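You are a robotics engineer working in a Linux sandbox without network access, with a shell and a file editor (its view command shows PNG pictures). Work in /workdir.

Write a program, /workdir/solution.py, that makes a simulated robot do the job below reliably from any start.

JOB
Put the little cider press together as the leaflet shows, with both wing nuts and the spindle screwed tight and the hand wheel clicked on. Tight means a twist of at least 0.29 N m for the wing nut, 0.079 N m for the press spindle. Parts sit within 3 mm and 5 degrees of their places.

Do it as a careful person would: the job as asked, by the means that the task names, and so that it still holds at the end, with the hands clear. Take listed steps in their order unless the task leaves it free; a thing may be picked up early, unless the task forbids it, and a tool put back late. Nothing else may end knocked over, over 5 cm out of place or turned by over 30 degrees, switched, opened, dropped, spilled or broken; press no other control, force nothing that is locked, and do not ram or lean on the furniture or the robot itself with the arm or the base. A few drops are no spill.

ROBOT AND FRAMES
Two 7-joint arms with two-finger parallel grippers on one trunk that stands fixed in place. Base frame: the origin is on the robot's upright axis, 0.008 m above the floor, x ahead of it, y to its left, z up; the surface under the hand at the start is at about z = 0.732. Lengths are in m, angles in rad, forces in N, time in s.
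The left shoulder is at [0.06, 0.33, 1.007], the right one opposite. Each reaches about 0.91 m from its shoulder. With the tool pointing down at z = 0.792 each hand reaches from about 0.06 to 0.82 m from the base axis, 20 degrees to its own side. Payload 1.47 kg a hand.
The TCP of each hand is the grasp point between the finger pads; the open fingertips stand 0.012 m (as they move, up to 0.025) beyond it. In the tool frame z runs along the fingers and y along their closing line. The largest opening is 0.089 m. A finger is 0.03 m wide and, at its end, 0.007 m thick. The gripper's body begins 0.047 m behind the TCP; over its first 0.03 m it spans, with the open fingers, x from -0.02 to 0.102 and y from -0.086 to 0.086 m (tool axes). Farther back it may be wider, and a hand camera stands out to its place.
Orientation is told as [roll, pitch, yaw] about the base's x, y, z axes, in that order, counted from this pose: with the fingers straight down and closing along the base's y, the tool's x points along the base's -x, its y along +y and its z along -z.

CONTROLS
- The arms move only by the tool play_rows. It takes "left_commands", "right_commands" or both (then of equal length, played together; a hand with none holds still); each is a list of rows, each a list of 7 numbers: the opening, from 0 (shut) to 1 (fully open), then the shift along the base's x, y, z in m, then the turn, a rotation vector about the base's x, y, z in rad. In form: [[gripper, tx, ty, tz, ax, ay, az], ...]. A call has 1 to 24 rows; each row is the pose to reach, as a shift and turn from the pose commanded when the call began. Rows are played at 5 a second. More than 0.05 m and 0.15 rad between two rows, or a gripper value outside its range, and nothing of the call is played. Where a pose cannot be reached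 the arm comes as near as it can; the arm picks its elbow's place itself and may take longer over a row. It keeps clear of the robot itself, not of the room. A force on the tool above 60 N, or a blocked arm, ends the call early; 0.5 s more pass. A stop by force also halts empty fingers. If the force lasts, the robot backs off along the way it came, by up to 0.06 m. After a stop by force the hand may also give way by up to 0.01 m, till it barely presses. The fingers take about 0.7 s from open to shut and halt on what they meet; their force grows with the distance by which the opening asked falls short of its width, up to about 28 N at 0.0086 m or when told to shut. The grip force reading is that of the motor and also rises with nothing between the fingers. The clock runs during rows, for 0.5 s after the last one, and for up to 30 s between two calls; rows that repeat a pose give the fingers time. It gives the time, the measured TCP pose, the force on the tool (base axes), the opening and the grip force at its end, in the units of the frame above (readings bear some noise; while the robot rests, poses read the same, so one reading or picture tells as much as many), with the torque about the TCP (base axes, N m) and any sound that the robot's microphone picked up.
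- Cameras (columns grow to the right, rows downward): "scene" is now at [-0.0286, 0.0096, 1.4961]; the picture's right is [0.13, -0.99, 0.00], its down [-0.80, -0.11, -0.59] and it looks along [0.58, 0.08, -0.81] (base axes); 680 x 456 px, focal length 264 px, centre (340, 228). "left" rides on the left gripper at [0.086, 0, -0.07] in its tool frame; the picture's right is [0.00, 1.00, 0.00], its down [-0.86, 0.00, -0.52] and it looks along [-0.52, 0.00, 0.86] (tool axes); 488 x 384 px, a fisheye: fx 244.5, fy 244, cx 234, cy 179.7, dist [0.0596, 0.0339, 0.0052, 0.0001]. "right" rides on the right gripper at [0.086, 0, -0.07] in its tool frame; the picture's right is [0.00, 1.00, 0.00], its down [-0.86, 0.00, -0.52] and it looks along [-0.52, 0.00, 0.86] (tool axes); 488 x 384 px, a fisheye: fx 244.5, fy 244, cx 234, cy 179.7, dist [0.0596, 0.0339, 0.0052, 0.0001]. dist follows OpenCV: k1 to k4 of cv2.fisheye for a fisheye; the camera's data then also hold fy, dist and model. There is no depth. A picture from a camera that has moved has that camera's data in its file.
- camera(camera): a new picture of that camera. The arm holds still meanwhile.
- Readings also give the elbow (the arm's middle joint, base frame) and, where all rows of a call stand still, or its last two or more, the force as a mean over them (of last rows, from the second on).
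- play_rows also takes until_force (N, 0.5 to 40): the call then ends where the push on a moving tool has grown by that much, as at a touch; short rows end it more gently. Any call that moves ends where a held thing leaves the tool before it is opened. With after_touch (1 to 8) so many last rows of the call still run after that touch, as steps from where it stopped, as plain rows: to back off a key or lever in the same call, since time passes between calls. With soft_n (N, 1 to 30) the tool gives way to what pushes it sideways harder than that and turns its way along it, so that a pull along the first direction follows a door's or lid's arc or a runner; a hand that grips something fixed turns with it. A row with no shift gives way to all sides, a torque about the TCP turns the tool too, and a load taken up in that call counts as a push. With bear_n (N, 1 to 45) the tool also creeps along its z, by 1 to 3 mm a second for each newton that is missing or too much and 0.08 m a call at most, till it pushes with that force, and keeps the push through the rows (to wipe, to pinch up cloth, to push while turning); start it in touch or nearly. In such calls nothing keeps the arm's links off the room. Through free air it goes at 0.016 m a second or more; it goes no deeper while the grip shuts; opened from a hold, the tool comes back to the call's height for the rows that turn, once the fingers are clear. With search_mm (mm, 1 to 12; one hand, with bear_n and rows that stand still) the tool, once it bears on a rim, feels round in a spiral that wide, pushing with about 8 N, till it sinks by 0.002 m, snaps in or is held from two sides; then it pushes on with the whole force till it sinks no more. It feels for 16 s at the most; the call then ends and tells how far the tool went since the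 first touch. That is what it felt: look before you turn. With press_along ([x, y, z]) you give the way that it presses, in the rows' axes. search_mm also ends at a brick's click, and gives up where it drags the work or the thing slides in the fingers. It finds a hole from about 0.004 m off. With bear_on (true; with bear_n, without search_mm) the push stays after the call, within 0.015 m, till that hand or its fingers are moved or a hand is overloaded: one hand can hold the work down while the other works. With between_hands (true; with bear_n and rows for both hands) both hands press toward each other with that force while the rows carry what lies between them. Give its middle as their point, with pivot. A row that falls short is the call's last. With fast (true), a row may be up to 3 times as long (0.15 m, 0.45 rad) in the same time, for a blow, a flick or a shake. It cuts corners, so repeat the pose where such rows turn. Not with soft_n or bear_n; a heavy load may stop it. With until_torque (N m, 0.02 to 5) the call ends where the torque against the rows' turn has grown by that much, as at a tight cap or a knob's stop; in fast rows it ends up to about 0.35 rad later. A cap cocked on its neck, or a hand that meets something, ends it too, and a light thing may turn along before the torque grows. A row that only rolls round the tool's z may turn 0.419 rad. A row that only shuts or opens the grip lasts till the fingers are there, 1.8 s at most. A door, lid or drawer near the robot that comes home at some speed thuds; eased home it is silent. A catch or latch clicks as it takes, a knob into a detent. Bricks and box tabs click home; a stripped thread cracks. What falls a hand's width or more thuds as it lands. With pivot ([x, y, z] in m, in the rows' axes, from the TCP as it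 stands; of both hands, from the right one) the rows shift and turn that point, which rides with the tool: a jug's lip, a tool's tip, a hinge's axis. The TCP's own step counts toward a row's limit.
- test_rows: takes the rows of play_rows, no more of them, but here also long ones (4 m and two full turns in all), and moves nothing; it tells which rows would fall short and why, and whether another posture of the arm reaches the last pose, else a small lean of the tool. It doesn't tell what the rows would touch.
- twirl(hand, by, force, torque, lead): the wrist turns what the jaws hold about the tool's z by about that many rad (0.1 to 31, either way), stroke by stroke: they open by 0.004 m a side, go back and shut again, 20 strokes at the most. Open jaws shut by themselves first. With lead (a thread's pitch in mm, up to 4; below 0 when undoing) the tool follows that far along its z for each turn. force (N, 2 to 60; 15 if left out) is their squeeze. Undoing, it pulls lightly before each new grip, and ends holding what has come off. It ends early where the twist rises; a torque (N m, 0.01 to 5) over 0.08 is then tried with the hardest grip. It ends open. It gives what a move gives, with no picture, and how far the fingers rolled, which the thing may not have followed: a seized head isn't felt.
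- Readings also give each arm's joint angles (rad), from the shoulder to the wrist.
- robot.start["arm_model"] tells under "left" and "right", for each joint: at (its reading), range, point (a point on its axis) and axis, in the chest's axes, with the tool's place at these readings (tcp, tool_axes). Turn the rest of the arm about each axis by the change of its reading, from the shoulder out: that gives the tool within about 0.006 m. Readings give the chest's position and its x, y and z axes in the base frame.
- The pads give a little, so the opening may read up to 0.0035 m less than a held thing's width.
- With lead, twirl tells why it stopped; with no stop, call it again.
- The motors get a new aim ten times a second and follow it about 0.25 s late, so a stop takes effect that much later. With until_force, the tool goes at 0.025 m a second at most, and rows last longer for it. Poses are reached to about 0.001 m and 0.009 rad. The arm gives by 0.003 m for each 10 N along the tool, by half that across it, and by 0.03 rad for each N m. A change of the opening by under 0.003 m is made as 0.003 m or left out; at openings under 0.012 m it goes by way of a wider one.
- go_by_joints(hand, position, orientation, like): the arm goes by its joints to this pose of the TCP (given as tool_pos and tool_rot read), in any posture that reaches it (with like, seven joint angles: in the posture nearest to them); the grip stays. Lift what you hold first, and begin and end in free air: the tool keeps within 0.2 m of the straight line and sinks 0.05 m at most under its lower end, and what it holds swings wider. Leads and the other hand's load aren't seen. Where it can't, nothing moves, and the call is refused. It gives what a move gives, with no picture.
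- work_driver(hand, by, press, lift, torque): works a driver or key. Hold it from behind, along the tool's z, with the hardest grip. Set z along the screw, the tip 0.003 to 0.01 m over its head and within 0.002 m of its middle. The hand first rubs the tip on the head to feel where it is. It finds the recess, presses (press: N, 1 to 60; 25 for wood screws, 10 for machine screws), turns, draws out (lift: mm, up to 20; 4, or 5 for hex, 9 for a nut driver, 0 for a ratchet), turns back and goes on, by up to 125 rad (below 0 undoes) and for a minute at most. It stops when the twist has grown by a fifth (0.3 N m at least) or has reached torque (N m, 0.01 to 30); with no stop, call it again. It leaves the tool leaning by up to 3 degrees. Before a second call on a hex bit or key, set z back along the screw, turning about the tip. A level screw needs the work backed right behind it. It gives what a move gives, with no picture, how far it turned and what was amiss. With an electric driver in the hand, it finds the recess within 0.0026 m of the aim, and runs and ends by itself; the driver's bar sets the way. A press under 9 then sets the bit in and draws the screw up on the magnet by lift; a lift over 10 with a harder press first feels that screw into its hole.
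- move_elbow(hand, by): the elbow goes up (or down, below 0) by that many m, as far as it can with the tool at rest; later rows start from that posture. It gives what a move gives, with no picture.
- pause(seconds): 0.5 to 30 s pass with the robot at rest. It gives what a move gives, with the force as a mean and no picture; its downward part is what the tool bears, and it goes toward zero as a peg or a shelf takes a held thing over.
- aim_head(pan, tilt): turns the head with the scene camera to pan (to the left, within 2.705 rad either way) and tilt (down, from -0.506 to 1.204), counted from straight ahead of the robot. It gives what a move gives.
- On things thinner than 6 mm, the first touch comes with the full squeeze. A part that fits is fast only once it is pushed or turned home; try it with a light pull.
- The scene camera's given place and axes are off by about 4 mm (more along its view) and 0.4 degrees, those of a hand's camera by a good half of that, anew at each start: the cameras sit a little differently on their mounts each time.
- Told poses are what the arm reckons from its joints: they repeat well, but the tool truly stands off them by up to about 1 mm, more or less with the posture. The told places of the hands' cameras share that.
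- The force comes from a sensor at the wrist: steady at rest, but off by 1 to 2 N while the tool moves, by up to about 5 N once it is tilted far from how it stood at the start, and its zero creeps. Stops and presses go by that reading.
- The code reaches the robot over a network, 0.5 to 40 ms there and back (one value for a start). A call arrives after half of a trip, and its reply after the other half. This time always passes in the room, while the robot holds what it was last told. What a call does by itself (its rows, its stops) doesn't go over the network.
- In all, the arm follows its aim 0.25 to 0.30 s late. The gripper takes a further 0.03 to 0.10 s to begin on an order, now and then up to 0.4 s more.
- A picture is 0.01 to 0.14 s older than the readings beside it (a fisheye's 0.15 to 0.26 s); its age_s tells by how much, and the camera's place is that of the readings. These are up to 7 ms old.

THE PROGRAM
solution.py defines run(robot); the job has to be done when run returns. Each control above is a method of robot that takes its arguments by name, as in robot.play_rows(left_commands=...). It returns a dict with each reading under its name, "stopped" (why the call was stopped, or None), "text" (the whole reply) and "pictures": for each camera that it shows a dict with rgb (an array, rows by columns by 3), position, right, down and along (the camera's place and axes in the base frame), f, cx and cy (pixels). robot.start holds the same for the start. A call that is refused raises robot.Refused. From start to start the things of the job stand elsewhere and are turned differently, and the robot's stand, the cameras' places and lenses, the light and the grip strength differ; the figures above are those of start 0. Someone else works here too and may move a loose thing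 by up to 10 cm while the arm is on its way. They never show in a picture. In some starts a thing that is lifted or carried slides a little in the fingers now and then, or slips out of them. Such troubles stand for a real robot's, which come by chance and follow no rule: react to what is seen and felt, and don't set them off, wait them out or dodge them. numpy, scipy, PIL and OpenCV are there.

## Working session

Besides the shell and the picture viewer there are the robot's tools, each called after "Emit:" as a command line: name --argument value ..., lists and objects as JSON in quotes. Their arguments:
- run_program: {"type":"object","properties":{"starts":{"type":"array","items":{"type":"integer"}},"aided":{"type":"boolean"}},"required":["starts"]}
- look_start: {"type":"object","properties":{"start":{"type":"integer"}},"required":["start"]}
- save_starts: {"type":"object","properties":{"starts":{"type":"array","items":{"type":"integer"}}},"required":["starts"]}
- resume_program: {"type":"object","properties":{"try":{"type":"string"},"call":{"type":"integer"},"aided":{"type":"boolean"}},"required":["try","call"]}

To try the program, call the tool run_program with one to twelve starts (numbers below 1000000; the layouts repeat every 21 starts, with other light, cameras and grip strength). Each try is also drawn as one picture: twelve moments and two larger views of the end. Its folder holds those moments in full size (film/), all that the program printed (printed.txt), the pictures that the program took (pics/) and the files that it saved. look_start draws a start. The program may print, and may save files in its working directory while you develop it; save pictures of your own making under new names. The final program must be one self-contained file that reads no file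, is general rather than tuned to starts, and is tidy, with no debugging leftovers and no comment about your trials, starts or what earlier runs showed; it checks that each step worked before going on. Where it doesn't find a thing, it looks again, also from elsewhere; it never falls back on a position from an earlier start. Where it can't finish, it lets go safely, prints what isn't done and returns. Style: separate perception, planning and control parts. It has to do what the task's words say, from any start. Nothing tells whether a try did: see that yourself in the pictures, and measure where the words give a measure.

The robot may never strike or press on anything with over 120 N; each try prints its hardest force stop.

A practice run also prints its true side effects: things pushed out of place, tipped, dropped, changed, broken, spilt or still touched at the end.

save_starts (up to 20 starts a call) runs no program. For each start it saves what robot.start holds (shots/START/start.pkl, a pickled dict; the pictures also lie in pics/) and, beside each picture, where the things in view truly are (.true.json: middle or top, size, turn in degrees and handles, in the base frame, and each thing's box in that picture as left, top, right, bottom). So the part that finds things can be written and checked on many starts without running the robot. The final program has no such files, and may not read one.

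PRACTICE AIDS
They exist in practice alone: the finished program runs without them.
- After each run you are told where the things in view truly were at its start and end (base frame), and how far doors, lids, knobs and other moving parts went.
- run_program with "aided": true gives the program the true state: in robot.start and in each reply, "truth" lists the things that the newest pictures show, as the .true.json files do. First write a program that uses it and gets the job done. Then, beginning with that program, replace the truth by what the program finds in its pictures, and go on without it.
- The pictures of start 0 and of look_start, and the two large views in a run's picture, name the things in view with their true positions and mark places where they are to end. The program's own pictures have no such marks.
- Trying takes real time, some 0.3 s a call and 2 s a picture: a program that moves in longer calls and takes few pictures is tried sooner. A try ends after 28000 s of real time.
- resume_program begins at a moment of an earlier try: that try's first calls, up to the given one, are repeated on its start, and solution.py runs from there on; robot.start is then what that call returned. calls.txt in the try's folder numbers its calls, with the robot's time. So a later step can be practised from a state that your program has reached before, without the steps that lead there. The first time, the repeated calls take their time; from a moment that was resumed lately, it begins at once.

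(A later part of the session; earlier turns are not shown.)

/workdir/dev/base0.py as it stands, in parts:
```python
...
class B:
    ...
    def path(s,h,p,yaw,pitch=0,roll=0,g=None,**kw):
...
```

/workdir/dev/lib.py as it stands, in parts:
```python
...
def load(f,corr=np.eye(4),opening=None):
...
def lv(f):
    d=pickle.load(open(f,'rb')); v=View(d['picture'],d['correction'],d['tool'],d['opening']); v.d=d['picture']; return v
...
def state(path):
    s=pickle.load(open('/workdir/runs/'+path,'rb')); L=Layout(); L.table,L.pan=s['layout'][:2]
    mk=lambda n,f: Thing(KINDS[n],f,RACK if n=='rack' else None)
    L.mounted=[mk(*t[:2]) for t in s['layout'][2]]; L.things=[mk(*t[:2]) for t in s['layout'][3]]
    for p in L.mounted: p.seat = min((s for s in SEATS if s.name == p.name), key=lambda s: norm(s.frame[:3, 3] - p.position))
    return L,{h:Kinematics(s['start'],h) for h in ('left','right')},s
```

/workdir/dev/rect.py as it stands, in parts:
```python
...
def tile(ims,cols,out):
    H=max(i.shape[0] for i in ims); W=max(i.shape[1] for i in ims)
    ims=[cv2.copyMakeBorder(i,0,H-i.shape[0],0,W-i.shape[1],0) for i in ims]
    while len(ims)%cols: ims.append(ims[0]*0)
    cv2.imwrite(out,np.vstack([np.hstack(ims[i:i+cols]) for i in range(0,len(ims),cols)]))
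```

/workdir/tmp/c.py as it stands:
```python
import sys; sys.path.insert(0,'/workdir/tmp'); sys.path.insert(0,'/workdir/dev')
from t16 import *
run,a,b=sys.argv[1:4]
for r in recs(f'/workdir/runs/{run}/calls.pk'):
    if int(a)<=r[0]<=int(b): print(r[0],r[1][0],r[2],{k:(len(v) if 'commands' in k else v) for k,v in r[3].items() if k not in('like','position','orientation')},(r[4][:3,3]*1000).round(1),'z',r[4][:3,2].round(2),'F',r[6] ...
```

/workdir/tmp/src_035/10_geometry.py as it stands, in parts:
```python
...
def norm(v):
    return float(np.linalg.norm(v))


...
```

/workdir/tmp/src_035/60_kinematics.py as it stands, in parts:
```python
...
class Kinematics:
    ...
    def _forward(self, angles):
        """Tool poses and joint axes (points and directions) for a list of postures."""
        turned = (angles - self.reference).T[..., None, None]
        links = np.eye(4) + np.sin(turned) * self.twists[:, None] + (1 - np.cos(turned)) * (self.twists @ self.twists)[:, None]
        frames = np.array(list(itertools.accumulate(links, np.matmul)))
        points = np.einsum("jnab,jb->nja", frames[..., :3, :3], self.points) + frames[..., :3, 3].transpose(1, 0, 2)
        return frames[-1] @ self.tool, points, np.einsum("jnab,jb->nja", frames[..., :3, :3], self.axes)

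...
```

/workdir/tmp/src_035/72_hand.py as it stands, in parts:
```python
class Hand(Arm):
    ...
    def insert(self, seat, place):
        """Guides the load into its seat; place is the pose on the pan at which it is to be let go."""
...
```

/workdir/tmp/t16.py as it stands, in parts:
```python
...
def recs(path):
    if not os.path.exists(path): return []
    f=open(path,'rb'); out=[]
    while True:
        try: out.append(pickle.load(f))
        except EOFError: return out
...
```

```bash
cd /workdir && grep -c Trouble runs/035_*/printed.txt; grep -h "Trouble" runs/035_start{46,47,48,51,52}/printed.txt; echo; awk '/mounting the beam/{f=1} f' runs/035_start49/printed.txt | cut -c1-260 | head -60
```

```text
runs/035_start39/printed.txt:12
runs/035_start46/printed.txt:0
runs/035_start47/printed.txt:1
runs/035_start48/printed.txt:0
runs/035_start49/printed.txt:8
runs/035_start50/printed.txt:7
runs/035_start51/printed.txt:1
runs/035_start52/printed.txt:2
Trouble: the ram is not where it was.
Trouble: the spindle is tight but not down on the beam.
Trouble: the stave does not sit in its place.
Trouble: the stave has slipped out of the fingers.

== #471 mounting the beam t=949 real=839
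   fit_closely beam v0473r v0475r sup 0.64 n 440 at [ 432.4 -208.1  742.3] d [ 0.  -0.2  0.4] [0.  0.  0.1]
   fit_resting beam v0479r sup 0.72 n 155 at [ 431.5 -207.6  742.7] d [-0.9  0.4  0.5] [ 0.   0.  -0.1]
   #481 lower 5N left 0.6 dxy [ 0.2 -0.2] F [-0.2  0.2  0. ]
   #482 shut 30.0 F [-0.7  0.4  0.5] tilt 0
   fit_held  v0485r sup 0.65 n 99 at [ 0.4  0.1 25.6] d [ 0.2  0.2 -0.2] [ 0.   0.6 -0.1]
   fit_press  v0485r sup 0.49 n 705 at [441.4  69.5 740.9] d [ 0.2 -0.8 -0.2] [0.  0.  0.2]
   #490 lower 5N left -0.1 dxy [0.2 1.3] F [-0.1  0.1 -2. ]
   #494 elbow r 0.03
   fit_press  v0497r v0499r sup 0.47 n 2177 at [441.2  70.5 742. ] d [-0.1  1.   1. ] [0.  0.  0.1]
   fit_seated  v0497r v0499r sup 0.64 n 413 at [440.8  70.7 922.9] d [-0.4  0.2 -1. ] [0.3 1.7 0. ]
== #499 mounting the nut t=997 real=889
   fit_closely nut v0503r v0507r sup 0.63 n 289 at [ 793.7 -207.1  751.1] d [ 0.3 -0.1  0.3] [-0.9  1.2 -0.2]
   fit_resting nut v0511r sup 0.57 n 136 at [ 793.4 -207.1  751. ] d [-0.2  0.  -0.1] [ 0.4  0.1 -0.1]
   #513 lower 5N left -0.2 dxy [-0.4 -0. ] F [-0.2  0.2 -0.8]
   #514 shut 43.2 F [-0.2  0.  -1. ] tilt 34
   #516 r ! stopped in row 4 (right hand): the held thing left the tool; the commanded pose is now the measured one
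Trouble: the nut has slipped out of the fingers.
== #517 mounting the nut t=1032 real=911
   #520 elbow r -0.03
   hunt nut v0523r v0525r v0528r 0.50 [ 791. -183.  746.] tilt 116
   #531 elbow r -0.02
   hunt nut v0535r v0539r v0543r 0.57 [ 790. -182.  748.] tilt 116
   fit_closely nut v0535r v0539r v0543r sup 0.55 n 438 at [ 794.6 -191.7  755.1] d [-0.4  0.1  1.5] [-7.9  2.7 -2.1]
   #546 elbow r -0.06
   fit_resting nut v0550r sup 0.54 n 144 at [ 794.2 -191.2  755. ] d [-0.5  0.4 -0.1] [-0.4 -0.5  0.2]
   #553 lower 5N left -0.1 dxy [ 0.2 -0.1] F [-0.5  0.5 -0.4]
   #554 shut 18.0 F [-0.8 -0.2  3.4] tilt 18
   fit_held  v0559r sup 0.29 n 104 at [ 4.9  4.2 20.9] d [ 0.6 -0.1  0.2] [-0.   1.4  0.2]
   #560 lower 4N left -0.8 dxy [0.  0.2] F [-0.2  0.4 -0.3]
   #562 set down at [ 450.  -300.   755.4]
   fit_closely nut v0566r v0570r sup 0.64 n 282 at [ 447.1 -303.3  750.8] d [-3.  -3.3 -4.6] [ 25.8 -22.8 -12. ]
   fit_resting nut v0574r sup 0.66 n 141 at [ 446.7 -303.6  750.6] d [-0.3 -0.3 -0.2] [0.4 0.7 0.4]
   #576 lower 5N left 0.5 dxy [-0.5 -0.1] F [-0.1  0.4 -0.6]
   #577 shut 0.0 F [-0.6  0.7  2.9] tilt 0
Trouble: the fingers did not get hold of the nut.
== #579 mounting the nut t=1144 real=991
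   #587 elbow r -0.01
   hunt nut v0582r v0584r v0590r 0.36 [ 419. -331.  752.] tilt 113
   #595 elbow r 0.04
   #599 elbow r -0.12
   #609 elbow l -0.02
   hunt nut v0597r v0601r v0603r v0605r v0611l v0613l v0615l 0.00 [ 252. -261.  750.] tilt 90
   #618 elbow r 0.01
   #625 elbow r 0.03
   hunt nut v0622r v0629r v0633r 0.33 [ 417. -325.  752.] tilt 65
   fit_closely nut v0622r v0629r v0633r sup 0.61 n 422 at [ 425.2 -322.7  755.1] d [-1.9 -0.4  8.1] [ 78.4 -17.1  22.4]
   #636 elbow r -0.00
   fit_resting nut v0641r sup 0.54 n 136 at [ 425.3 -322.9  754.8] d [ 0.1 -0.2 -0.3] [-0.  -0.2  0.1]
   #643 lower 5N left 0.5 dxy [ 0.6 -0.1] F [-0.4  0.5 -0.4]
   #644 shut 46.0 F [-1.2  0.7  3. ] tilt 26
   #647 elbow r 0.01
   fit_held  v0650r sup 0.58 n 124 at [-6.2 -0.1 18.6] d [-0.2 -0.1 -0.4] [0.  0.9 0.1]
   fit_press  v0650r sup 0.40 n 395 at [442.4  69.  740.7] d [ 1.2 -1.6 -0.3] [ 0.   0.  -0.1]
   #653 lower 5N left 6.8 dxy [-0.2 -0. ] F [ 1.4 -2.  -1.3]
   #655 lower 5N left 6.8 dxy [-0.  -0.1] F [ 1.1 -1.8 -1. ]
   #657 lower 5N left 6.9 dxy [-0.5 -0.4] F [ 1.2 -1.9 -1.2]
   #661 lower 5N left 6.8 dxy [0.  0.3] F [ 1.5 -1.8 -1.5]
   #665 lower 5N left 0.2 dxy [-0.8  0.3] F [ 0.4 -2.  -1.2]
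   fit_press  v0670r v0672r sup 0.49 n 2190 at [441.7  70.4 741.6] d [-0.7  1.5  0.5] [0.  0.  0.2]
```

```bash
cd /workdir && awk '/v0670r v0672r/{f=1} f' runs/035_start49/printed.txt | grep -v elbow | cut -c1-330 | head -48
```

```text
   fit_press  v0670r v0672r sup 0.49 n 2190 at [441.7  70.4 741.6] d [-0.7  1.5  0.5] [0.  0.  0.2]
   fit_seated  v0670r v0672r sup 0.43 n 308 at [443.1 -33.7 947.2] d [-0.5 -0.1 -0.4] [-0.1 -0.1  0.1]
== #672 screwing the nut tight t=1307 real=1119
   fit_press  v0674r sup 0.49 n 1028 at [441.5  70.7 740.4] d [-0.2  0.2 -0.6] [0.  0.  0.1]
   fit_screw  v0674r sup 0.42 n 151 at [442.8 -33.7 945.5] d [-0.8 -0.4  6.1] [ -0.3  -0.  120.6]
   #676 lower 4N left -0.5 dxy [0.4 0.8] F [-0.2  0.2 -0.6]
   twists  S1 S0 S1 S2 S0 S0 S-1 S0 S1 S0 S0 S0 S-3 -2 18 29 30 32 35 39 42 50 49 50 51 59 tilt 0.3
   fit_press  v0748r v0750r sup 0.52 n 1999 at [441.6  70.7 741.1] d [0. 0. 0.] [ 0.   0.  -0.6]
   fit_screw  v0748r v0750r sup 0.51 n 280 at [442.1 -33.5 939.5] d [-0.5 -0.2 -0.6] [-0.6  0.1 95.1]
== #750 mounting the nut t=1487 real=1453
   fit_closely nut v0754r v0766r sup 0.64 n 278 at [773.5 -83.6 751.2] d [-0.   0.6  0.2] [1.9 2.5 0.7]
   fit_resting nut v0773r sup 0.68 n 138 at [773.2 -83.  751.2] d [-0.3  0.6 -0. ] [-1.2 -0.9  0.2]
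   #775 lower 5N left -0.2 dxy [-0.4  0.4] F [-0.4  0.4 -0.8]
   #776 shut 46.0 F [-0.4  0.3 -1. ] tilt 26
   fit_held  v0780r sup 0.61 n 136 at [-7.8 -0.1 25.6] d [ 0.  -0.2  0. ] [-0.   2.1  0.1]
   fit_press  v0780r sup 0.51 n 808 at [441.1  69.3 741.9] d [-0.5 -1.4  0.8] [ 0.   0.  -0.7]
   #784 lower 5N left 0.4 dxy [-0.3  0.4] F [-0.3 -0.5 -1.3]
   fit_press  v0792r v0794r sup 0.50 n 2209 at [440.8  69.4 741.9] d [-0.2  0.1  0.9] [0. 0. 0.]
   fit_seated  v0792r v0794r sup 0.48 n 297 at [441.1 173.5 946.6] d [ 0.   0.1 -1.3] [-0.3 -0.4  0.2]
== #794 screwing the nut tight t=1567 real=1520
   fit_press  v0796r sup 0.50 n 1071 at [441.2  69.7 741.7] d [0.4 0.3 0.6] [ 0.   0.  -0.2]
   fit_screw  v0796r sup 0.39 n 149 at [441.5 174.4 948.2] d [-0.3  0.7  7.5] [  0.2   0.1 149.1]
   #798 lower 4N left 0.1 dxy [-0.1 -0.1] F [-0.3  0.4 -0.9]
   #849 r ! stopped in row 2 (right hand): the held thing left the tool; the commanded pose is now the measured one
   twists  S0 S1 S0 S1 S0 S2 S0 S0 S0 S-1 S0 S-1 S33 -3 45 37 49 53 41 49 66 tilt 0.4
   fit_press  v0862r v0864r sup 0.12 n 2404 at [435.3  73.1 740.5] d [-6.   3.4 -0.5] [0.  0.  4.4]
Trouble: the pan is not where it was.
   find_press  sup 0.49 n 2127 at [428.6  69.4 742. ] d [-12.6  -0.3   0.4] [ 0.   0.  -8.4]
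   fit_resting board v0870r v0868r v0872r sup 0.57 n 651 at [ 712.  -178.3  743. ] d [0.7 0.3 0.7] [0.  0.  0.2]
   fit_resting wheel v0866r v0868r v0872r sup 0.52 n 741 at [ 535.7 -375.7  740.6] d [-0.2 -0.1 -0.2] [-0.8  1.  -0. ]
   fit_resting spindle v0868r v0866r v0872r sup 0.42 n 511 at [ 636.7 -251.   766.8] d [ 1.2 -1.4  2.7] [-5.8 -0.2  1. ]
== #879 screwing the nut tight t=1765 real=1860
   fit_press  v0881l sup 0.52 n 1072 at [428.5  69.7 741.7] d [-0.1  0.3  0.6] [ 0.   0.  -0.3]
   fit_screw  v0881l sup 0.57 n 136 at [444.8 172.9 940.4] d [-0.1  0.5 -0.2] [ -0.4   0.1 121.3]
   #883 lower 4N left -0.3 dxy [-0.5  0.2] F [-0.5  0.3 -0.3]
   twists  S0 0 40 54 63 34 52 45 62 52 tilt 0.2
   fit_press  v0903l v0907l sup 0.14 n 1782 at [424.4  69.  741.3] d [-4.  -0.7  0.2] [ 0.   0.  -1.6]
Trouble: the pan is not where it was.
   find_press  sup 0.46 n 1840 at [407.2  75.8 741.3] d [-21.3   6.1  -0.4] [  0.    0.  -13.4]
   fit_resting board v0916r v0914r v0918r sup 0.59 n 652 at [ 711.2 -178.3  742.8] d [-0.1  0.4  0.6] [0.  0.  0.2]
   fit_resting wheel v0912r v0914r v0918r sup 0.56 n 743 at [ 535.7 -375.2  741.2] d [-0.2  0.3  0.4] [ 0.1  0.8 -0. ]
   fit_resting spindle v0914r v0912r v0918r sup 0.41 n 511 at [ 637.  -251.3  765.8] d [ 1.4 -1.7  1.6] [-7.8 -0.3  1.2]
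== #929 screwing the nut tight t=1847 real=1961
   fit_press  v0931l sup 0.49 n 1247 at [407.5  75.9 741.4] d [0.4 0.1 0.3] [0.  0.  0.2]
   fit_screw  v0931l sup 0.51 n 144 at [446.9 172.7 940.4] d [ 0.   0.6 -0. ] [  0.1   0.  116.3]
   #933 lower 4N left 0.3 dxy [ 0.2 -0.2] F [-0.2  0.  -0.2]
   #936 l ! stopped in row 3 (left hand): the held thing left the tool; the commanded pose is now the measured one
   twists  S30 -2 49 54 51 57 57 55 46 52 tilt 0.4
```

```bash
cd /workdir && cat > tmp/t24.py <<'EOF'
import sys,glob,pickle,numpy as np,re
np.set_printoptions(precision=1,suppress=True,linewidth=170)
for r in sorted(glob.glob('runs/03[1-5]_*')):
    try: f=open(r+'/calls.pk','rb')
    except: continue
    out=[]
    while True:
        try: c=pickle.load(f)
        except EOFError: break
        if c[3].get('bear_n')==3 and c[0]<150: out.append(round(float(np.linalg.norm(c[6][:2]))))
    t=open(r+'/printed.txt').read().split('\n'); sp=[]
    for i,l in enumerate(t):
        if 'twists' in l:
            n=[x for x in t[i+1:i+5] if 'fit_press' in x]
            if n: sp.append((max(int(x) for x in l.split()[1:-2] if x[0]!='S'),float(re.findall(r'(-?[\d.]+) *\]$',n[0])[0])))
    if sp: print(r[5:],out,sp[:4])
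EOF
python3 tmp/t24.py; grep -n "def twist" -A16 src/70_control.py
```

```text
035_start39 [12, 14, 14, 14] [(61, -0.1)]
035_start46 [11, 10, 10, 10] [(65, -0.2), (64, -0.0), (42, -0.1)]
035_start47 [20, 18, 21] [(66, 0.4), (71, 0.2), (48, 0.1)]
035_start48 [20, 20, 20] [(62, -0.0), (65, -0.0), (42, -0.0)]
035_start49 [4, 4, 4, 3] [(59, -0.6), (66, 4.4), (63, -1.6), (57, -0.1)]
035_start50 [] [(60, -0.2), (59, 0.3)]
035_start51 [14, 14, 14] [(66, -0.4), (58, -0.1), (17, 0.1), (44, 0.1)]
035_start52 [7, 9, 8] [(70, 0.1), (65, 0.1), (40, -0.9)]
78:    def twist(self, angle, sink=0.0, hold=0, **options):
79-        """Turns the tool clockwise about the upright while it sinks, then holds it for so many rows."""
80-        count = math.ceil(abs(angle) / 0.148)
81-        poses = [nudged(self.pose, np.array([0, 0, -sink, 0, 0, -angle]) * (i + 1) / count) for i in range(count)]
82-        return self.play(poses + poses[-1:] * hold, **options)
83-
84-    def rest(self, rows=2, **options):
85-        return self.play([self.pose] * rows, **options)
86-
87-    def grip(self, opening):
88-        """Asks for an opening, waits for the fingers and returns the opening that they reached."""
89-        self.asked = opening
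90-        self.rest(4)
91-        return self.opening
92-
93-    def settle_at(self, goal, point=(0, 0, 0), tolerance=0.4 * MM):
94-        """Closes in on the goal until the given point of the tool is there as exactly as the arm allows."""
```

```bash
cd /workdir && awk '/mounting the spindle/{f=1} /mounting the wheel/{f=0} f' runs/035_start51/printed.txt | grep -v "elbow\|fit_press" | cut -c1-330; echo; grep -h twists runs/03[125]_*/printed.txt | awk 'NF<60' | grep -v " 3[0-9] .* 4[0-9] .* 5[0-9] " | cut -c10-200 | tail -32
```

```text
== #738 mounting the spindle t=1502 real=1623
   fit_closely spindle v0743r v0747r sup 0.47 n 348 at [ 773.1 -430.9  746.5] d [-1.3  1.2 -0.8] [-0.8  1.2  1. ]
   fit_resting spindle v0752r sup 0.44 n 164 at [ 774.1 -431.6  746.8] d [ 1.  -0.8  0.2] [ 1.6 -2.4 -0.8]
   #754 lower 5N left 0.4 dxy [ 0.1 -0.6] F [ 0.4 -0.3  1.1]
   #755 shut 28.9 F [ 0.6 -0.3  1.3] tilt 8
   fit_held  v0761r sup 0.55 n 114 at [-8.8  0.1 16.4] d [-0.6 -0.   0.9] [0.  0.8 0.1]
   #765 lower 5N left -0.8 dxy [1.  0.1] F [ 2.5  1.8 -0.2]
   fit_seated  v0775r v0777r sup 0.55 n 241 at [510.6  16.4 939.1] d [ 0.2  0.4 -0.7] [ 0.2  0.2 -0.3]
== #777 screwing the spindle tight t=1576 real=1687
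   fit_screw  v0779r sup 0.55 n 150 at [511.   16.2 940.2] d [0.5 0.3 8.9] [-0.2  0.   0. ]
   #781 lower 4N left -0.3 dxy [0.5 0.5] F [ 0.3 -0.6  1.1]
   twists  S0 S0 S0 S1 S2 S3 S4 S3 3 5 6 5 8 6 9 10 8 11 11 9 12 13 13 16 15 16 17 tilt 0.8
   fit_screw  v0838r v0840r sup 0.58 n 240 at [510.5  16.3 934.2] d [0.2 0.4 3.8] [0.3 0.  0.5]
Trouble: the spindle is tight but not down on the beam.
== #840 screwing the spindle tight t=1715 real=1985
   fit_screw  v0842r sup 0.54 n 148 at [510.5  16.3 934.5] d [0.4 0.5 3.6] [-0.1  0.   0. ]
   #846 lower 4N left 0.4 dxy [0.2 0.6] F [ 1.  -0.9  1. ]
   twists  S1 S0 S1 S1 S2 S-3 7 7 8 8 8 9 10 9 9 11 12 44 tilt 0.3
   fit_screw  v0888r v0890r sup 0.51 n 243 at [510.7  16.  930. ] d [ 0.4  0.4 -1. ] [-0.1  0.5  0. ]

  S1 S1 S2 S1 S1 S0 S1 S1 S1 S1 S0 S2 S1 0 31 30 32 36 25 31 33 51 54 59 60 54 64 55 tilt 0.6
  S-1 S-3 -1 0 5 8 8 8 12 12 12 12 16 15 16 16 13 16 tilt 0.6
  S1 S1 S2 S1 S1 S0 S1 S0 S-1 S1 S2 S2 S29 -1 36 43 53 52 55 56 66 tilt 0.0
  S0 S3 S2 S1 S2 S2 S0 S2 S3 S0 S1 S-8 8 11 11 11 10 10 12 37 41 44 tilt 0.1
  S1 S1 S0 S-1 S1 S1 S1 S1 S1 S1 S1 S9 47 tilt 0.2
  S2 S1 S0 S3 S3 S2 S2 S0 S1 S2 S8 S-4 7 7 7 6 59 tilt 0.7
  S-1 S0 S-2 S-2 S-1 S0 S-1 S-2 S-2 S-4 S-2 S-3 S-3 -3 7 17 23 30 19 36 44 47 49 46 35 47 44 tilt 0.2
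  S2 S2 S2 S2 S4 S3 S3 S4 S3 S4 S4 S4 S1 1 22 28 10 12 11 32 21 33 53 28 38 62 62 68 66 72 tilt 0.4
  S-3 S-2 S-2 S-2 S-2 S-1 S-3 S-2 S-1 S-2 S-2 S-8 6 5 3 43 tilt 0.1
  S4 S5 S3 S3 S4 S4 S4 4 3 4 5 4 5 5 6 6 6 S8 S5 4 4 4 5 7 6 8 8 7 7 7 6 S4 S4 S4 S-3 9 9 10 9 9 8 30 38 36 42 tilt 0.3
  S1 S2 S3 S3 S0 S1 S1 S1 S2 S2 S2 S-7 11 9 8 15 37 39 41 tilt 0.5
  S3 S2 S4 S4 S4 S2 S4 S3 S4 S4 S2 S-4 10 42 38 37 23 tilt 0.1
  S1 S2 S1 S2 S1 S2 S1 S1 S2 S1 S1 S1 S-1 -1 17 15 17 29 29 43 30 46 36 41 61 65 66 tilt 0.2
  S1 S0 S0 S0 S-1 S0 S0 S-2 S0 S0 S0 S-11 10 8 9 12 11 10 12 13 13 10 40 40 48 tilt 0.2
  S2 S2 S2 S2 S1 S1 S2 S2 S2 S4 S6 S-2 1 1 2 1 1 3 3 3 3 3 3 2 S-7 6 7 9 9 9 10 11 10 10 12 13 12 41 42 35 tilt 0.2
  S0 S1 S0 S1 S0 S2 S0 S0 S0 S-1 S0 S-1 S33 -3 45 37 49 53 41 49 66 tilt 0.4
  S30 -2 49 54 51 57 57 55 46 52 tilt 0.4
  S4 -3 28 53 53 59 57 68 tilt 0.4
  S55 -2 25 26 25 26 27 25 27 33 34 34 34 34 33 35 30 24 26 24 24 17 17 -3 -3 -3 S-3 S-4 S-4 S-4 S-4 S-3 S-3 S-3 S-3 S-3 S-4 S-3 S-5 S-3 S-4 S-4 S-2 S-3 S-3 S-3 S-2 S-3 S-2 tilt 0.3
  S0 S0 S0 S1 S2 S3 S4 S3 3 5 6 5 8 6 9 10 8 11 11 9 12 13 13 16 15 16 17 tilt 0.8
  S1 S0 S1 S1 S2 S-3 7 7 8 8 8 9 10 9 9 11 12 44 tilt 0.3
```

```bash
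cd /workdir && awk '/mounting the spindle/{f=1} f' runs/035_start50/printed.txt | grep -v "elbow" | cut -c1-230 | head -40; echo;  awk '/mounting the nut/{f++} f>1' runs/035_start39/printed.txt | grep -v "elbow" | cut -c1-230 | head -40
```

```text
== #759 mounting the spindle t=1567 real=1693
   fit_closely spindle v0763r v0765r sup 0.39 n 345 at [ 574.9 -347.1  771. ] d [-0.7 -0.2  2.7] [-1.3  0.8  0.4]
   fit_resting spindle v0769r sup 0.41 n 164 at [ 574.6 -346.1  770.1] d [-0.3  1.  -0.9] [-0.4  0.2 -1.6]
   #771 lower 5N left 0.4 dxy [ 0.4 -0.3] F [-0.1  0.  -0.7]
   #772 shut 28.8 F [ 0.1  0.1 -0.3] tilt 9
   #774 r ! stopped in row 5 (right hand): the held thing left the tool; the commanded pose is now the measured one
Trouble: the spindle has slipped out of the fingers.
== #775 mounting the spindle t=1598 real=1714
   hunt spindle v0778r v0780r v0783r 0.30 [ 358. -451.  761.] tilt 141
   hunt spindle v0785r v0787r v0789r v0791r v0799l v0801l v0803l 0.41 [808. -35. 807.] tilt 120
   hunt spindle v0809r v0811r v0816r 0.41 [810. -30. 803.] tilt 121
   fit_closely spindle v0809r v0811r v0816r sup 0.28 n 455 at [811.8 -41.2 766.4] d [  1.4 -11.2 -36.5] [ -84.7   93.6 -100.7]
Trouble: the spindle is not to be found.
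== #817 mounting the spindle t=1695 real=1797
   hunt spindle v0822r v0824r v0827r 0.31 [ 360. -444.  766.] tilt 48
   hunt spindle v0829r v0831r v0835r v0837r v0840l v0842l v0844l 0.43 [809. -31. 806.] tilt 126
   hunt spindle v0850r v0854r v0860r 0.39 [809. -27. 813.] tilt 147
   fit_closely spindle v0850r v0854r v0860r sup 0.29 n 464 at [808.6 -27.3 812.1] d [-0.5 -0.3 -0.3] [1.9 3.  3.2]
Trouble: the spindle is not to be found.
== #861 mounting the spindle t=1795 real=1879
   hunt spindle v0866r v0868r v0871r 0.29 [ 370. -440.  777.] tilt 44
   hunt spindle v0873r v0875r v0879r v0881r v0884l v0886l v0888l 0.41 [808. -34. 809.] tilt 126
   hunt spindle v0894r v0898r v0902r 0.41 [810. -33. 807.] tilt 137
   fit_closely spindle v0894r v0898r v0902r sup 0.27 n 464 at [808.3 -32.6 815.2] d [-1.6  0.3  8.4] [-0.4  0.2 -0.3]
Trouble: the spindle is not to be found.
== #903 mounting the spindle t=1893 real=1961
   hunt spindle v0908r v0910r v0913r 0.29 [ 360. -445.  767.] tilt 54
   hunt spindle v0915r v0917r v0921r v0923r v0926l v0930l v0932l 0.39 [806. -31. 804.] tilt 123
   hunt spindle v0938r v0942r v0948r 0.41 [810. -32. 806.] tilt 138
   fit_closely spindle v0938r v0942r v0948r sup 0.27 n 460 at [808.6 -32.4 813.9] d [-1.   0.1  8. ] [-1.8 -0.7  1.1]
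Trouble: the spindle is not to be found.
== #949 mounting the spindle t=1997 real=2047
   hunt spindle v0954r v0956r v0959r 0.30 [ 365. -442.  774.] tilt 48
   hunt spindle v0961r v0963r v0967r v0969r v0972l v0974l v0976l 0.41 [808. -33. 808.] tilt 121
   hunt spindle v0982r v0986r v0990r 0.39 [808. -31. 814.] tilt 37
   fit_closely spindle v0982r v0986r v0990r sup 0.31 n 465 at [807.7 -33.4 809.4] d [-0.1 -2.2 -4.6] [-3.1 -0.5  1.1]
   fit_resting spindle v0997r sup 0.18 n 155 at [808.7 -32.7 809.3] d [ 1.   0.7 -0.1] [ 0.1  0.5 -0.6]
Trouble: the spindle is not where it was.
Not done: mounting the spindle; screwing the spindle tight; mounting the wheel; clicking the wheel on.
FINAL [] 12 hoop [ -0.8   0.5 122. ] 0 ram [-0.7 -1.5 95. ] 0 crossbar [ -0.8   0.5 189. ] 0

== #749 mounting the nut t=1429 real=1352
   hunt nut v0751r v0753r v0760r 0.24 [465.   8. 942.] tilt 22
   hunt nut v0765r v0767r v0769r v0771r v0774l v0776l v0778l 0.21 [458.   5. 946.] tilt 23
Trouble: the nut is not to be found.
== #778 mounting the nut t=1485 real=1398
   hunt nut v0781r v0787r v0792r 0.35 [457.   1. 947.] tilt 5
   hunt nut v0794r v0798r v0800r v0802r v0805l v0807l v0809l 0.24 [456.   1. 945.] tilt 37
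   hunt nut v0811l v0815l v0818l 0.53 [457.   2. 950.] tilt 9
   fit_closely nut v0811l v0815l v0818l sup 0.64 n 391 at [456.9   1.2 936.6] d [-1.1 -2.2 -2.2] [-7.8  4.1  0.8]
   fit_resting nut v0820l sup 0.75 n 119 at [457.    1.4 936.7] d [0.1 0.2 0.1] [ 0.1  0.3 -0.3]
   #822 lower 5N left -0.5 dxy [ 0.7 -0.6] F [-0.8 -0.3  1. ]
   #824 shut 46.0 F [-0.6 -0.5  1.3] tilt 0
   fit_held  v0827l sup 0.72 n 123 at [-0.5 -0.4 32.4] d [-1.  -0.3 -0.2] [ 0.  -0.7  0.1]
   fit_press  v0827l sup 0.59 n 763 at [447.6  87.9 738.2] d [-0.1  0.  -0.2] [0.  0.  0.1]
   #830 lower 5N left 0.1 dxy [-0.3  0.4] F [-1.2 -0.1  1.4]
   fit_press  v0835l v0837l sup 0.64 n 2575 at [447.9  88.4 738. ] d [ 0.3  0.5 -0.4] [0. 0. 0.]
   fit_seated  v0835l v0837l sup 0.60 n 299 at [466.  -13.7 943.5] d [-0.4  0.3 -0.6] [ 0.  -0.   0.4]
== #837 screwing the nut tight t=1610 real=1499
   fit_press  v0839l sup 0.55 n 1300 at [448.2  88.6 737.9] d [ 0.2  0.2 -0.5] [0.  0.  0.1]
   fit_screw  v0839l sup 0.61 n 156 at [466.6 -13.9 944.8] d [-0.1 -0.2  7.9] [ 0.   0.1 60.2]
   #841 lower 4N left -0.1 dxy [ 0.4 -0.1] F [-1.1 -0.3  1. ]
   twists  S-1 S-1 S0 S0 S-1 S-2 S-1 S-1 S-2 S-2 S-2 S-1 S-3 -3 21 30 32 35 36 40 43 49 47 55 61 tilt 0.5
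   fit_press  v0912l v0914l sup 0.64 n 2285 at [448.2  88.  738.7] d [ 0.  -0.6  0.3] [ 0.   0.  -0.1]
   fit_screw  v0912l v0914l sup 0.63 n 289 at [466.4 -14.1 937. ] d [-0.2  0.2 -0.8] [ 0.  -0.3 34.3]
== #914 mounting the nut t=1793 real=1826
   fit_closely nut v0922r v0926r sup 0.65 n 294 at [ 785.7 -205.9  751.8] d [-0.2 -0.9  3.8] [-14.5   3.1  -4.4]
   fit_resting nut v0933r sup 0.59 n 140 at [ 785.4 -205.9  751.8] d [-0.3 -0.  -0.1] [ 0.1 -0.4 -0.5]
   #935 lower 5N left 0.2 dxy [-0.3  0. ] F [-0.3  0.7 -0.2]
   #936 shut 12.0 F [0.5 0.2 4. ] tilt 18
   fit_held  v0941r sup 0.06 n 60 at [-10.1   5.2  17.2] d [0.2 0.  0.2] [-0.   0.1  0. ]
   #942 lower 4N left -0.9 dxy [0.  0.5] F [-0.1  0.2  0.3]
   #944 set down at [ 480.  -330.   752.5]
   fit_closely nut v0948r v0952r sup 0.62 n 297 at [ 480.  -327.8  746.1] d [-0.1  1.8 -6.3] [-20.7  29.   11. ]
   fit_resting nut v0957r sup 0.68 n 140 at [ 480.5 -327.6  746.6] d [0.5 0.2 0.4] [ 1.2 -1.1 -0. ]
   #959 lower 5N left -0.4 dxy [-0.1  0.3] F [-0.3  0.6 -0.1]
   #960 shut 44.9 F [-0.2  0.7  0.1] tilt 0
Trouble: the right arm falls short.
   fit_held  v0972r sup 0.63 n 123 at [-17.4  -0.5  15.3] d [-0.5 -0.3 -0.3] [-0.  -0.2  0.2]
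   #973 lower 4N left 0.2 dxy [ 1.3 -0.2] F [-0.3  0.5  0.3]
   #975 set down at [ 480.5 -327.6  746.6]
```

```bash
cd /workdir && cat tmp/v.py; python3 - <<'EOF'
import sys; sys.path.insert(0,'/workdir/tmp'); sys.path.insert(0,'/workdir/dev')
from v import *
ims=[(255*(lv(f'runs/035_start50/{t}.pkl').d['rgb'][...,::-1]/255.)**.7).astype(np.uint8) for t in ('v0763r','v0778r','v0780r','v0783r')]
tile(ims,2,'/workdir/tmp/a.png')
EOF
```

```text
import sys; sys.path.insert(0,'/workdir/dev')
from lib import *
SH={k:v.shape for k,v in KINDS.items()}
def fits(run):
    f=open(f'/workdir/runs/{run}/fits.pk','rb'); out=[]
    while True:
        try: out.append(pickle.load(f))
        except EOFError: return out
if __name__=='__main__':
    ims=[]
    for a in sys.argv[1:]:
        run,tag,*rest=a.split(':'); v=lv(f'/workdir/runs/{run}/{tag}.pkl'); fs=[f for f in fits(run) if tag in f[1]]
        if rest and rest[0]=='full' or not fs: ims.append(cv2.resize((255*(v.d['rgb'][...,::-1]/255.)**.65).astype(np.uint8),None,fx=1,fy=1)); continue
        f=fs[0]; name=f[2] or rest[0]; fr=v.tool@f[4] if f[0]=='fit_held' else f[4]
        ims.append(draw(v,SH[name],fr,420,int(rest[1]) if len(rest)>1 else 25))
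    tile(ims,3,'/workdir/tmp/a.png')
```

View /workdir/tmp/a.png

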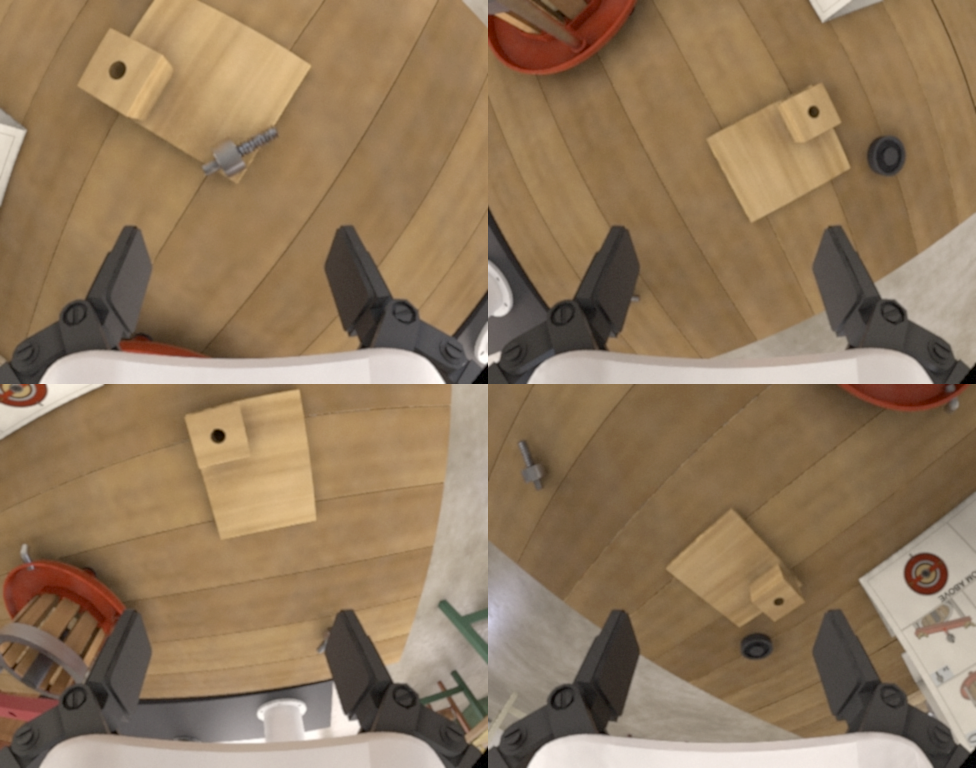

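```bash
cd /workdir && awk '/mounting the nut/{f++} f==1' runs/035_start39/printed.txt | grep -v "elbow" | cut -c1-200 | head -24; grep -n "Trouble" runs/035_start39/printed.txt; python3 tmp/c.py 035_start39 960 971 j | cut -c1-250
```

```text
== #702 mounting the nut t=1350 real=1276
   fit_closely nut v0709r v0716r sup 0.65 n 269 at [ 741.6 -321.8  748.6] d [ 0.9 -0.7  1.4] [-0.1  0.8  0.1]
   fit_resting nut v0722r sup 0.62 n 136 at [ 741.6 -321.4  748.4] d [-0.   0.4 -0.3] [-0.6  0.4 -0.2]
   #724 lower 5N left -0.5 dxy [-0.   0.1] F [ 0.   0.7 -0.2]
   #725 shut 45.6 F [ 0.   0.7 -0.1] tilt 0
   fit_held  v0729r sup 0.17 n 124 at [-15.9   0.1  16.2] d [1.  0.1 1.4] [ 0.   0.1 -0.1]
   fit_press  v0729r sup 0.49 n 360 at [448.4  87.  738.4] d [ 0.4 -1.  -0.1] [0.  0.  0.1]
   #733 lower 5N left 4.2 dxy [-1.4  1.7] F [-1.3  3.   0.4]
   #737 lower 5N left 1.5 dxy [-1.4  1.6] F [-1.   2.8  0.4]
   #740 eased [-0.6  1.5  1.2]
   fit_press  v0747r v0749r sup 0.55 n 2203 at [447.7  87.9 738.1] d [-0.7  0.9 -0.3] [ 0.   0.  -0.2]
   fit_seated  v0747r v0749r sup 0.10 n 302 at [467.  -13.9 943.7] d [ 1.   0.6 -0.4] [-0.1  0.2 -0.5]
   leans 0:0 11:-0 5:4 6:4 1:0 10:-2 4:0 7:-0 2:1 9:0 3:0 8:-0 | true []
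Trouble: the nut does not sit in its place.
124:Trouble: the stave does not sit in its place.
169:Trouble: the stave does not go in.
185:Trouble: the stave does not sit in its place.
260:Trouble: the hoop has slipped out of the fingers.
320:Trouble: the nut does not sit in its place.
326:Trouble: the nut is not to be found.
365:Trouble: the right arm falls short.
376:Trouble: the fingers did not get hold of the nut.
384:Trouble: the right arm falls short.
395:Trouble: the right arm falls short.
406:Trouble: the right arm falls short.
417:Trouble: the right arm falls short.
960 r play_rows {'right_commands': 4} [ 464.3 -332.2  762.1] z [ 0. -0. -1.] F [-0.2  0.7  0.1] w 44.9 [-0.1  0.2  0.1  2.5 -0.   0.4  2.9] None []
961 r play_rows {'right_commands': 3} [ 463.9 -332.   791.5] z [ 0. -0. -1.] F [-0.1  0.7 -0.4] w 44.9 [-0.1  0.1  0.1  2.5 -0.   0.5  2.9] None []
962 r play_rows {'right_commands': 24} [ 433.2   -1.2 1079.6] z [ 0.78 -0.3  -0.56] F [-0.1  0.4 -0.6] w 44.9 [ 0.1 -0.2  0.9  2.1 -0.9  1.2  2.7] None []
963 r play_rows {'right_commands': 13} [ 415.3  196.8 1066.4] z [ 0.93 -0.37  0.  ] F [ 0.   0.5 -0.6] w 44.9 [ 0.9  0.8  0.7  1.4 -1.9  2.   2. ] None []
964 r play_rows {'right_commands': 7} [ 415.7  195.5 1063.3] z [ 0.93 -0.37  0.  ] F [ 0.1  0.3 -0.7] w 44.9 [ 0.9  0.8  0.7  1.4 -1.9  2.   2. ] None []
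965 r play_rows {'right_commands': 7} [ 415.7  195.6 1063.4] z [ 0.93 -0.36 -0.  ] F [ 0.1  0.3 -0.7] w 44.9 [ 0.9  0.8  0.7  1.4 -1.9  2.   2. ] None []
966 r play_rows {'right_commands': 2} [ 415.7  195.6 1063.4] z [ 0.93 -0.37 -0.  ] F [ 0.   0.2 -0.8] w 44.9 [ 0.9  0.8  0.7  1.4 -1.9  2.   2. ] None []
967 r go_by_joints {'hand': 'right'} [ 416.2  195.2 1063.2] z [ 0.93 -0.37  0.  ] F [-0.2  0.3 -0.9] w 44.9 [ 1.3  0.7  0.1  1.4 -1.5  1.8  2.1] None []
968 r play_rows {'right_commands': 24} [ 459.9 -287.9 1083.6] z [ 0.13 -0.05 -0.99] F [-0.3  0.6 -0.2] w 44.9 [ 0.7 -0.4 -0.5  2.1 -0.3  1.3  3. ] None []
969 r play_rows {'right_commands': 8} [ 463.4 -332.2  894.6] z [ 0.   -0.01 -1.  ] F [-0.3  0.3 -0.1] w 44.9 [ 0.7 -0.2 -0.7  2.4 -0.1  0.9  3. ] None []
970 r play_rows {'right_commands': 6, 'until_force': 7} [ 464.4 -331.9  782. ] z [ 0.   -0.01 -1.  ] F [-0.1  0.5 -0.5] w 44.9 [ 0.7  0.2 -0.6  2.5  0.2  0.5  2.7] None []
971 r play_rows {'right_commands': 2} [ 464.5 -331.9  782.3] z [ 0.   -0.01 -1.  ] F [-0.1  0.6 -0.4] w 44.9 [ 0.7  0.2 -0.6  2.5  0.2  0.5  2.7] None []
```

```bash
cd /workdir && python3 - <<'EOF'
import pickle,numpy as np
np.set_printoptions(precision=3,suppress=True,linewidth=170)
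f=open('runs/035_start39/calls.pk','rb')
while True:
    c=pickle.load(f)
    if c[0] in (963,964): print(c[0],np.array(c[3]['right_commands'])[-7:],c[5],c[10])
    if c[0]>965: break
s=pickle.load(open('runs/035_start39/state0914.pk','rb')); print(s['start']['arm_model']['right']['range'], s['readings']['left_tool_pos'], s['readings']['left_elbow'])
EOF
sed -n 1,77p src/70_control.py; sed -n 93,124p src/70_control.py
```

```text
963 [[ 0.    -0.014  0.154  0.    -0.796 -0.158  0.258]
 [ 0.    -0.016  0.176  0.    -0.918 -0.17   0.269]
 [ 0.    -0.018  0.198  0.    -1.04  -0.178  0.274]
 [ 0.    -0.018  0.198 -0.033 -1.04  -0.178  0.274]
 [ 0.    -0.018  0.198 -0.067 -1.04  -0.178  0.274]
 [ 0.    -0.018  0.198 -0.1   -1.04  -0.178  0.274]
 [ 0.    -0.018  0.198 -0.1   -1.04  -0.178  0.274]] [ 0.939  0.801  0.714  1.393 -1.88   2.047  2.042] []
964 [[ 0.     0.     0.     0.     0.     0.     0.   ]
 [ 0.     0.     0.     0.     0.     0.     0.   ]
 [ 0.     0.    -0.001  0.    -0.003  0.001  0.002]
 [ 0.     0.    -0.001 -0.029 -0.003  0.001  0.002]
 [ 0.     0.    -0.001 -0.058 -0.003  0.001  0.002]
 [ 0.     0.    -0.001 -0.087 -0.003  0.001  0.002]
 [ 0.     0.    -0.001 -0.087 -0.003  0.001  0.002]] [ 0.935  0.803  0.714  1.4   -1.876  2.046  2.049] []
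[[-3.05433, 3.05433], [-2.02458, 2.05949], [-3.05433, 3.05433], [-0.05236, 3.15905], [-3.05433, 3.05433], [-1.65806, 3.10669], [-3.05433, 3.05433]] [0.4737, -0.0027, 1.0315] [0.1491, 0.272, 1.2851]
# ======================================================================================
# Control
# ======================================================================================

ROLL_LIMIT = 2.95


class Arm:
    """One arm with its hand and camera."""

    def __init__(self, robot, side, readings):
        self.robot, self.side, self.readings = robot, side, readings
        self.kinematics = Kinematics(robot.start, side)
        self.asked = self.opening
        self.correction = np.eye(4)
        self.settled = False
        self.sounds = ""

    def _reading(self, name):
        return self.readings[f"{self.side}_{name}"]

    @property
    def pose(self):
        axes = Rotation.from_euler("xyz", self._reading("tool_rot")).as_matrix() @ np.diag([-1.0, 1.0, -1.0])
        return pose(self._reading("tool_pos"), axes)

    @property
    def opening(self):
        return self._reading("grip_width")

    @property
    def joints(self):
        return np.array(self._reading("joint angles"))

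    @property
    def roll(self):
        return self.joints[6]

    @property
    def roll_left(self):
        """How far the tool can still turn clockwise, as seen from behind."""
        return ROLL_LIMIT - self.kinematics.roll_sense * self.roll

    @property
    def force(self):
        return np.array(self._reading("wrist_force"))

    @property
    def torque(self):
        return np.array(self._reading("torque"))

    def call(self, control, **arguments):
        try:
            reply = getattr(self.robot, control)(**arguments)
        except self.robot.Refused as refusal:
            raise Trouble(f"{control} was refused: {refusal}") from refusal
        self.readings.update({name: value for name, value in reply.items() if name != "pictures"})
        self.sounds += str(reply.get("heard", ""))
        return reply

    def play(self, poses, **options):
        """Runs through the poses and returns the last reply; a stop ends the run early."""
        grip = float(np.clip(self.asked / FULL_OPENING, 0, 1))
        reference = self.pose
        for first in range(0, len(poses), 24):
            chunk = poses[first:first + 24]
            rows = [[grip, *map(float, difference(reference, goal))] for goal in chunk]
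            reply = self.call("play_rows", **{f"{self.side}_commands": rows}, **options)
            reference = chunk[-1]
            if reply["stopped"]:
                break
        self.settled = len(poses) > 1 and np.allclose(poses[-1], poses[-2]) and not reply["stopped"]
        return reply

    def move(self, goal, step=0.04, angle=0.13, **options):
        return self.play(straight(self.pose, goal, step, angle), **options)

    def settle_at(self, goal, point=(0, 0, 0), tolerance=0.4 * MM):
        """Closes in on the goal until the given point of the tool is there as exactly as the arm allows."""
        for _ in range(3):
            miss = carry(goal, point) - carry(self.pose, point)
            if norm(miss * (1, 1, 0.5)) < tolerance and norm(difference(self.pose, goal)[3:]) < 0.012:
                break
            self.play(straight(self.pose, goal, 0.02) + [goal])

    def ease_off(self, unloaded):
        """Gives way to whatever pushes the tool sideways beyond the unloaded reading."""
        for _ in range(3):
            push = (self.force - unloaded) * (1, 1, 0)
            if norm(push) > 1.5:
                self.play([moved(self.pose, 0.3 * MM * unit(push) + 0.15 * MM * push)] * 3)

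    def raise_elbow(self):
        """Swings the elbow back up, in steps so small that the tool hardly leaves its place."""
        for _ in range(5):
            change = wrap(self.kinematics.postures([self.pose])[0][0] - self.joints)
            posture = self.joints + change * 0.6 / max(0.6, abs(change[2]))
            if abs(change[2]) < 0.2 or abs(posture[6]) > ROLL_LIMIT:
                break
            self.call("go_by_joints", hand=self.side, position=self._reading("tool_pos"),
                      orientation=self._reading("tool_rot"), like=posture.tolist())

    def look(self):
        if not self.settled:
            self.rest(2)
        picture = self.call("camera", camera=self.side)["pictures"][self.side]
        return View(picture, self.correction, self.pose, self.opening)
```

```bash
cd /workdir && cat > tmp/t25.py <<'EOF'
import sys; sys.path.insert(0,'/workdir/tmp'); sys.path.insert(0,'/workdir/dev')
from t16 import *
for r in sorted(glob.glob('runs/035_*')):
    L,K,s=state(sorted(glob.glob(r+'/state*.pk'))[1][5:]); C=recs(r+'/calls.pk'); out=[]
    for side in K:
        k=K[side]; cs=[c for c in C if c[1]==side]; J=np.array([c[5] for c in cs]); fr,P,A=k._forward(J)
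        for nm,o in (('other',k.shoulder*(1,-1,1)),('trunk',np.zeros(3)),('own',k.shoulder)):
            d=np.linalg.norm((P[:,4:]-o)[...,:2],axis=2); i=np.argmin(d.min(1)); out.append('%s %s %.0f #%d'%(side[0],nm,d.min()*1000,cs[i][0]))
    print(r[9:],*out,sep=' | ')
    if r.endswith('39'): 
        c=[c for c in C if c[0]==964][0]; print(K['right']._forward(c[5][None])[1][0], c[4][:3,3])
EOF
python3 tmp/t25.py; python3 - <<'EOF'
import cv2,glob
f=sorted(glob.glob('/workdir/runs/035_start39/film/*')); print(f[-3:])
im=cv2.imread(f[-3]); cv2.imwrite('/workdir/tmp/a.png',cv2.resize(im,None,fx=640/im.shape[1],fy=640/im.shape[1]))
EOF
```

```text
start39 | l other 328 #515 | l trunk 167 #436 | l own 208 #808 | r other 146 #963 | r trunk 170 #752 | r own 199 #763
[[ 0.06 -0.33  1.01]
 [ 0.06 -0.33  1.01]
 [ 0.19 -0.16  1.21]
 [ 0.17 -0.12  1.18]
 [ 0.16  0.22  1.1 ]
 [ 0.16  0.22  1.1 ]
 [ 0.28  0.25  1.06]] [0.42 0.2  1.06]
start46 | l other 369 #307 | l trunk 197 #305 | l own 213 #20 | r other 186 #758 | r trunk 215 #873 | r own 199 #4
start47 | l other 374 #488 | l trunk 263 #488 | l own 209 #19 | r other 255 #658 | r trunk 298 #785 | r own 200 #4
start48 | l other 305 #154 | l trunk 196 #299 | l own 214 #20 | r other 210 #646 | r trunk 237 #789 | r own 200 #4
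start49 | l other 339 #282 | l trunk 137 #279 | l own 209 #18 | r other 170 #779 | r trunk 209 #793 | r own 200 #958
start50 | l other 291 #303 | l trunk 194 #351 | l own 208 #23 | r other 251 #662 | r trunk 290 #790 | r own 200 #784
start51 | l other 337 #305 | l trunk 217 #354 | l own 213 #22 | r other 225 #650 | r trunk 250 #772 | r own 200 #4
start52 | l other 365 #316 | l trunk 210 #434 | l own 209 #19 | r other 224 #719 | r trunk 232 #488 | r own 200 #4
['/workdir/runs/035_start39/film/09_1663s.png', '/workdir/runs/035_start39/film/10_2048s.png', '/workdir/runs/035_start39/film/11_2281s.png']
```

View /workdir/tmp/a.png

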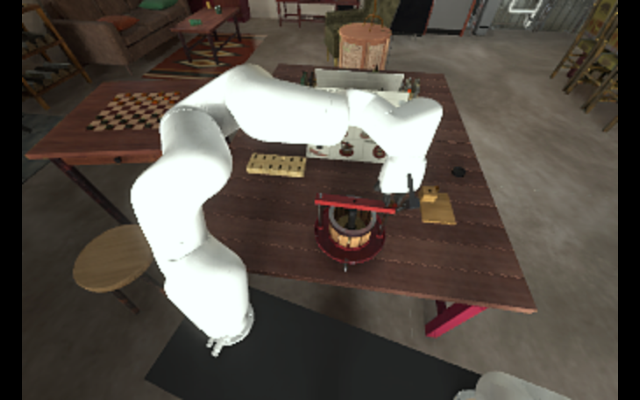

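```bash
cd /workdir && python3 tmp/v.py 035_start39:v0722r 035_start39:v0729r:nut:40 035_start39:v0747r:nut:40 035_start39:v0941r:nut:50; python3 tmp/c.py 035_start39 725 729 | cut -c1-140; grep -n "def fit_held" -A40 src/*.py | cut -d- -f3- | head -90
```

```text
725 r play_rows {'right_commands': 4} [ 749.3 -306.2  763.1] z [-0. -0. -1.] F [ 0.   0.7 -0.1] w 45.6  None []
726 r play_rows {'right_commands': 3} [ 749.3 -306.   793.2] z [-0. -0. -1.] F [ 0.1  0.7 -0.5] w 46.0  None []
727 r play_rows {'right_commands': 24} [475.5 -25.4 979.7] z [-0.65  0.76  0.  ] F [ 0.2  0.3 -0.5] w 46.0  None []
728 r play_rows {'right_commands': 1} [475.8 -25.8 979.7] z [-0.65  0.76 -0.  ] F [-0.2  0.4 -0.4] w 46.0  None []
src/50_search.py:164:def fit_held(view, shape, hold, slack=2 * MM):
    """Finds how a part sits between the pads; the fit's frame is its pose in the tool's axes.

    A part that is held by its rim may also sag.
    """
    pads, overhang = view.tool @ shift(z=fingertip(view.opening) - 0.01), abs(carry(hold, shape.middle)[1])
    spread = [slack, 0.3 * MM + 0.004 * overhang, slack, 0.004 + 0.3 * overhang, 20 * slack, 5 * slack]
    fit = fit_pose([view], shape, view.tool @ hold, spread, (8, 6, 4, 3, 2, 1.5), pads)
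    fit.frame = inverse(view.tool) @ fit.frame
    return fit


def fit_press(views, shape, guess):
    spread = [2 * MM, 2 * MM, 0.7 * MM, 0, 0, 0.02]
    return best_of(fit_pose(views, shape, guess, spread, (*first, 4, 3, 2, 1.5)) for first in ((), (12, 9, 6)))


def fit_seated(views, shape, guess, surroundings, faults=()):
    """Finds how a part stands on the pan: about as guessed, unless one of the faulty poses fits clearly better."""
    spread = [MM, MM, 2 * MM, 0.015, 0.015, 0.03]
    fits = [fit_pose(views, shape.amid(frame, surroundings), frame, spread, (5, 4, 3, 2, 1.5))
            for frame in (guess, *faults)]
    return max(fits, key=lambda fit: fit.support + 0.04 * (fit is fits[0]))


def fit_screw(views, shape, home):
    """Finds how a nut or the spindle stands over its home on the beam, however far it is screwed down."""
    return best_of(fit_seated(views, shape, raised(home, height) @ around, Shape())
                   for height in (0, 4 * MM, 8 * MM) for around in turns(16 if shape is NUT else 1, PI))


def is_seated(fit, home, seat):
    miss = fit.frame[:3, 3] - home[:3, 3]
    return (fit.support > 0.3 and norm(miss[:2]) < (2.2 if seat.roomy else 4.5) * MM and abs(miss[2]) < 3.5 * MM
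            and angle_between(fit.frame[:3, 2], Z) < seat.tilt)


def find_press(overview, shape, last):
    """Finds the pan again with what is mounted on it, taking it to have turned by less than a right angle."""
    guesses = [last]
    for _, spot in overview.spots(KINDS["pan"], last[2, 3])[:2]:
```

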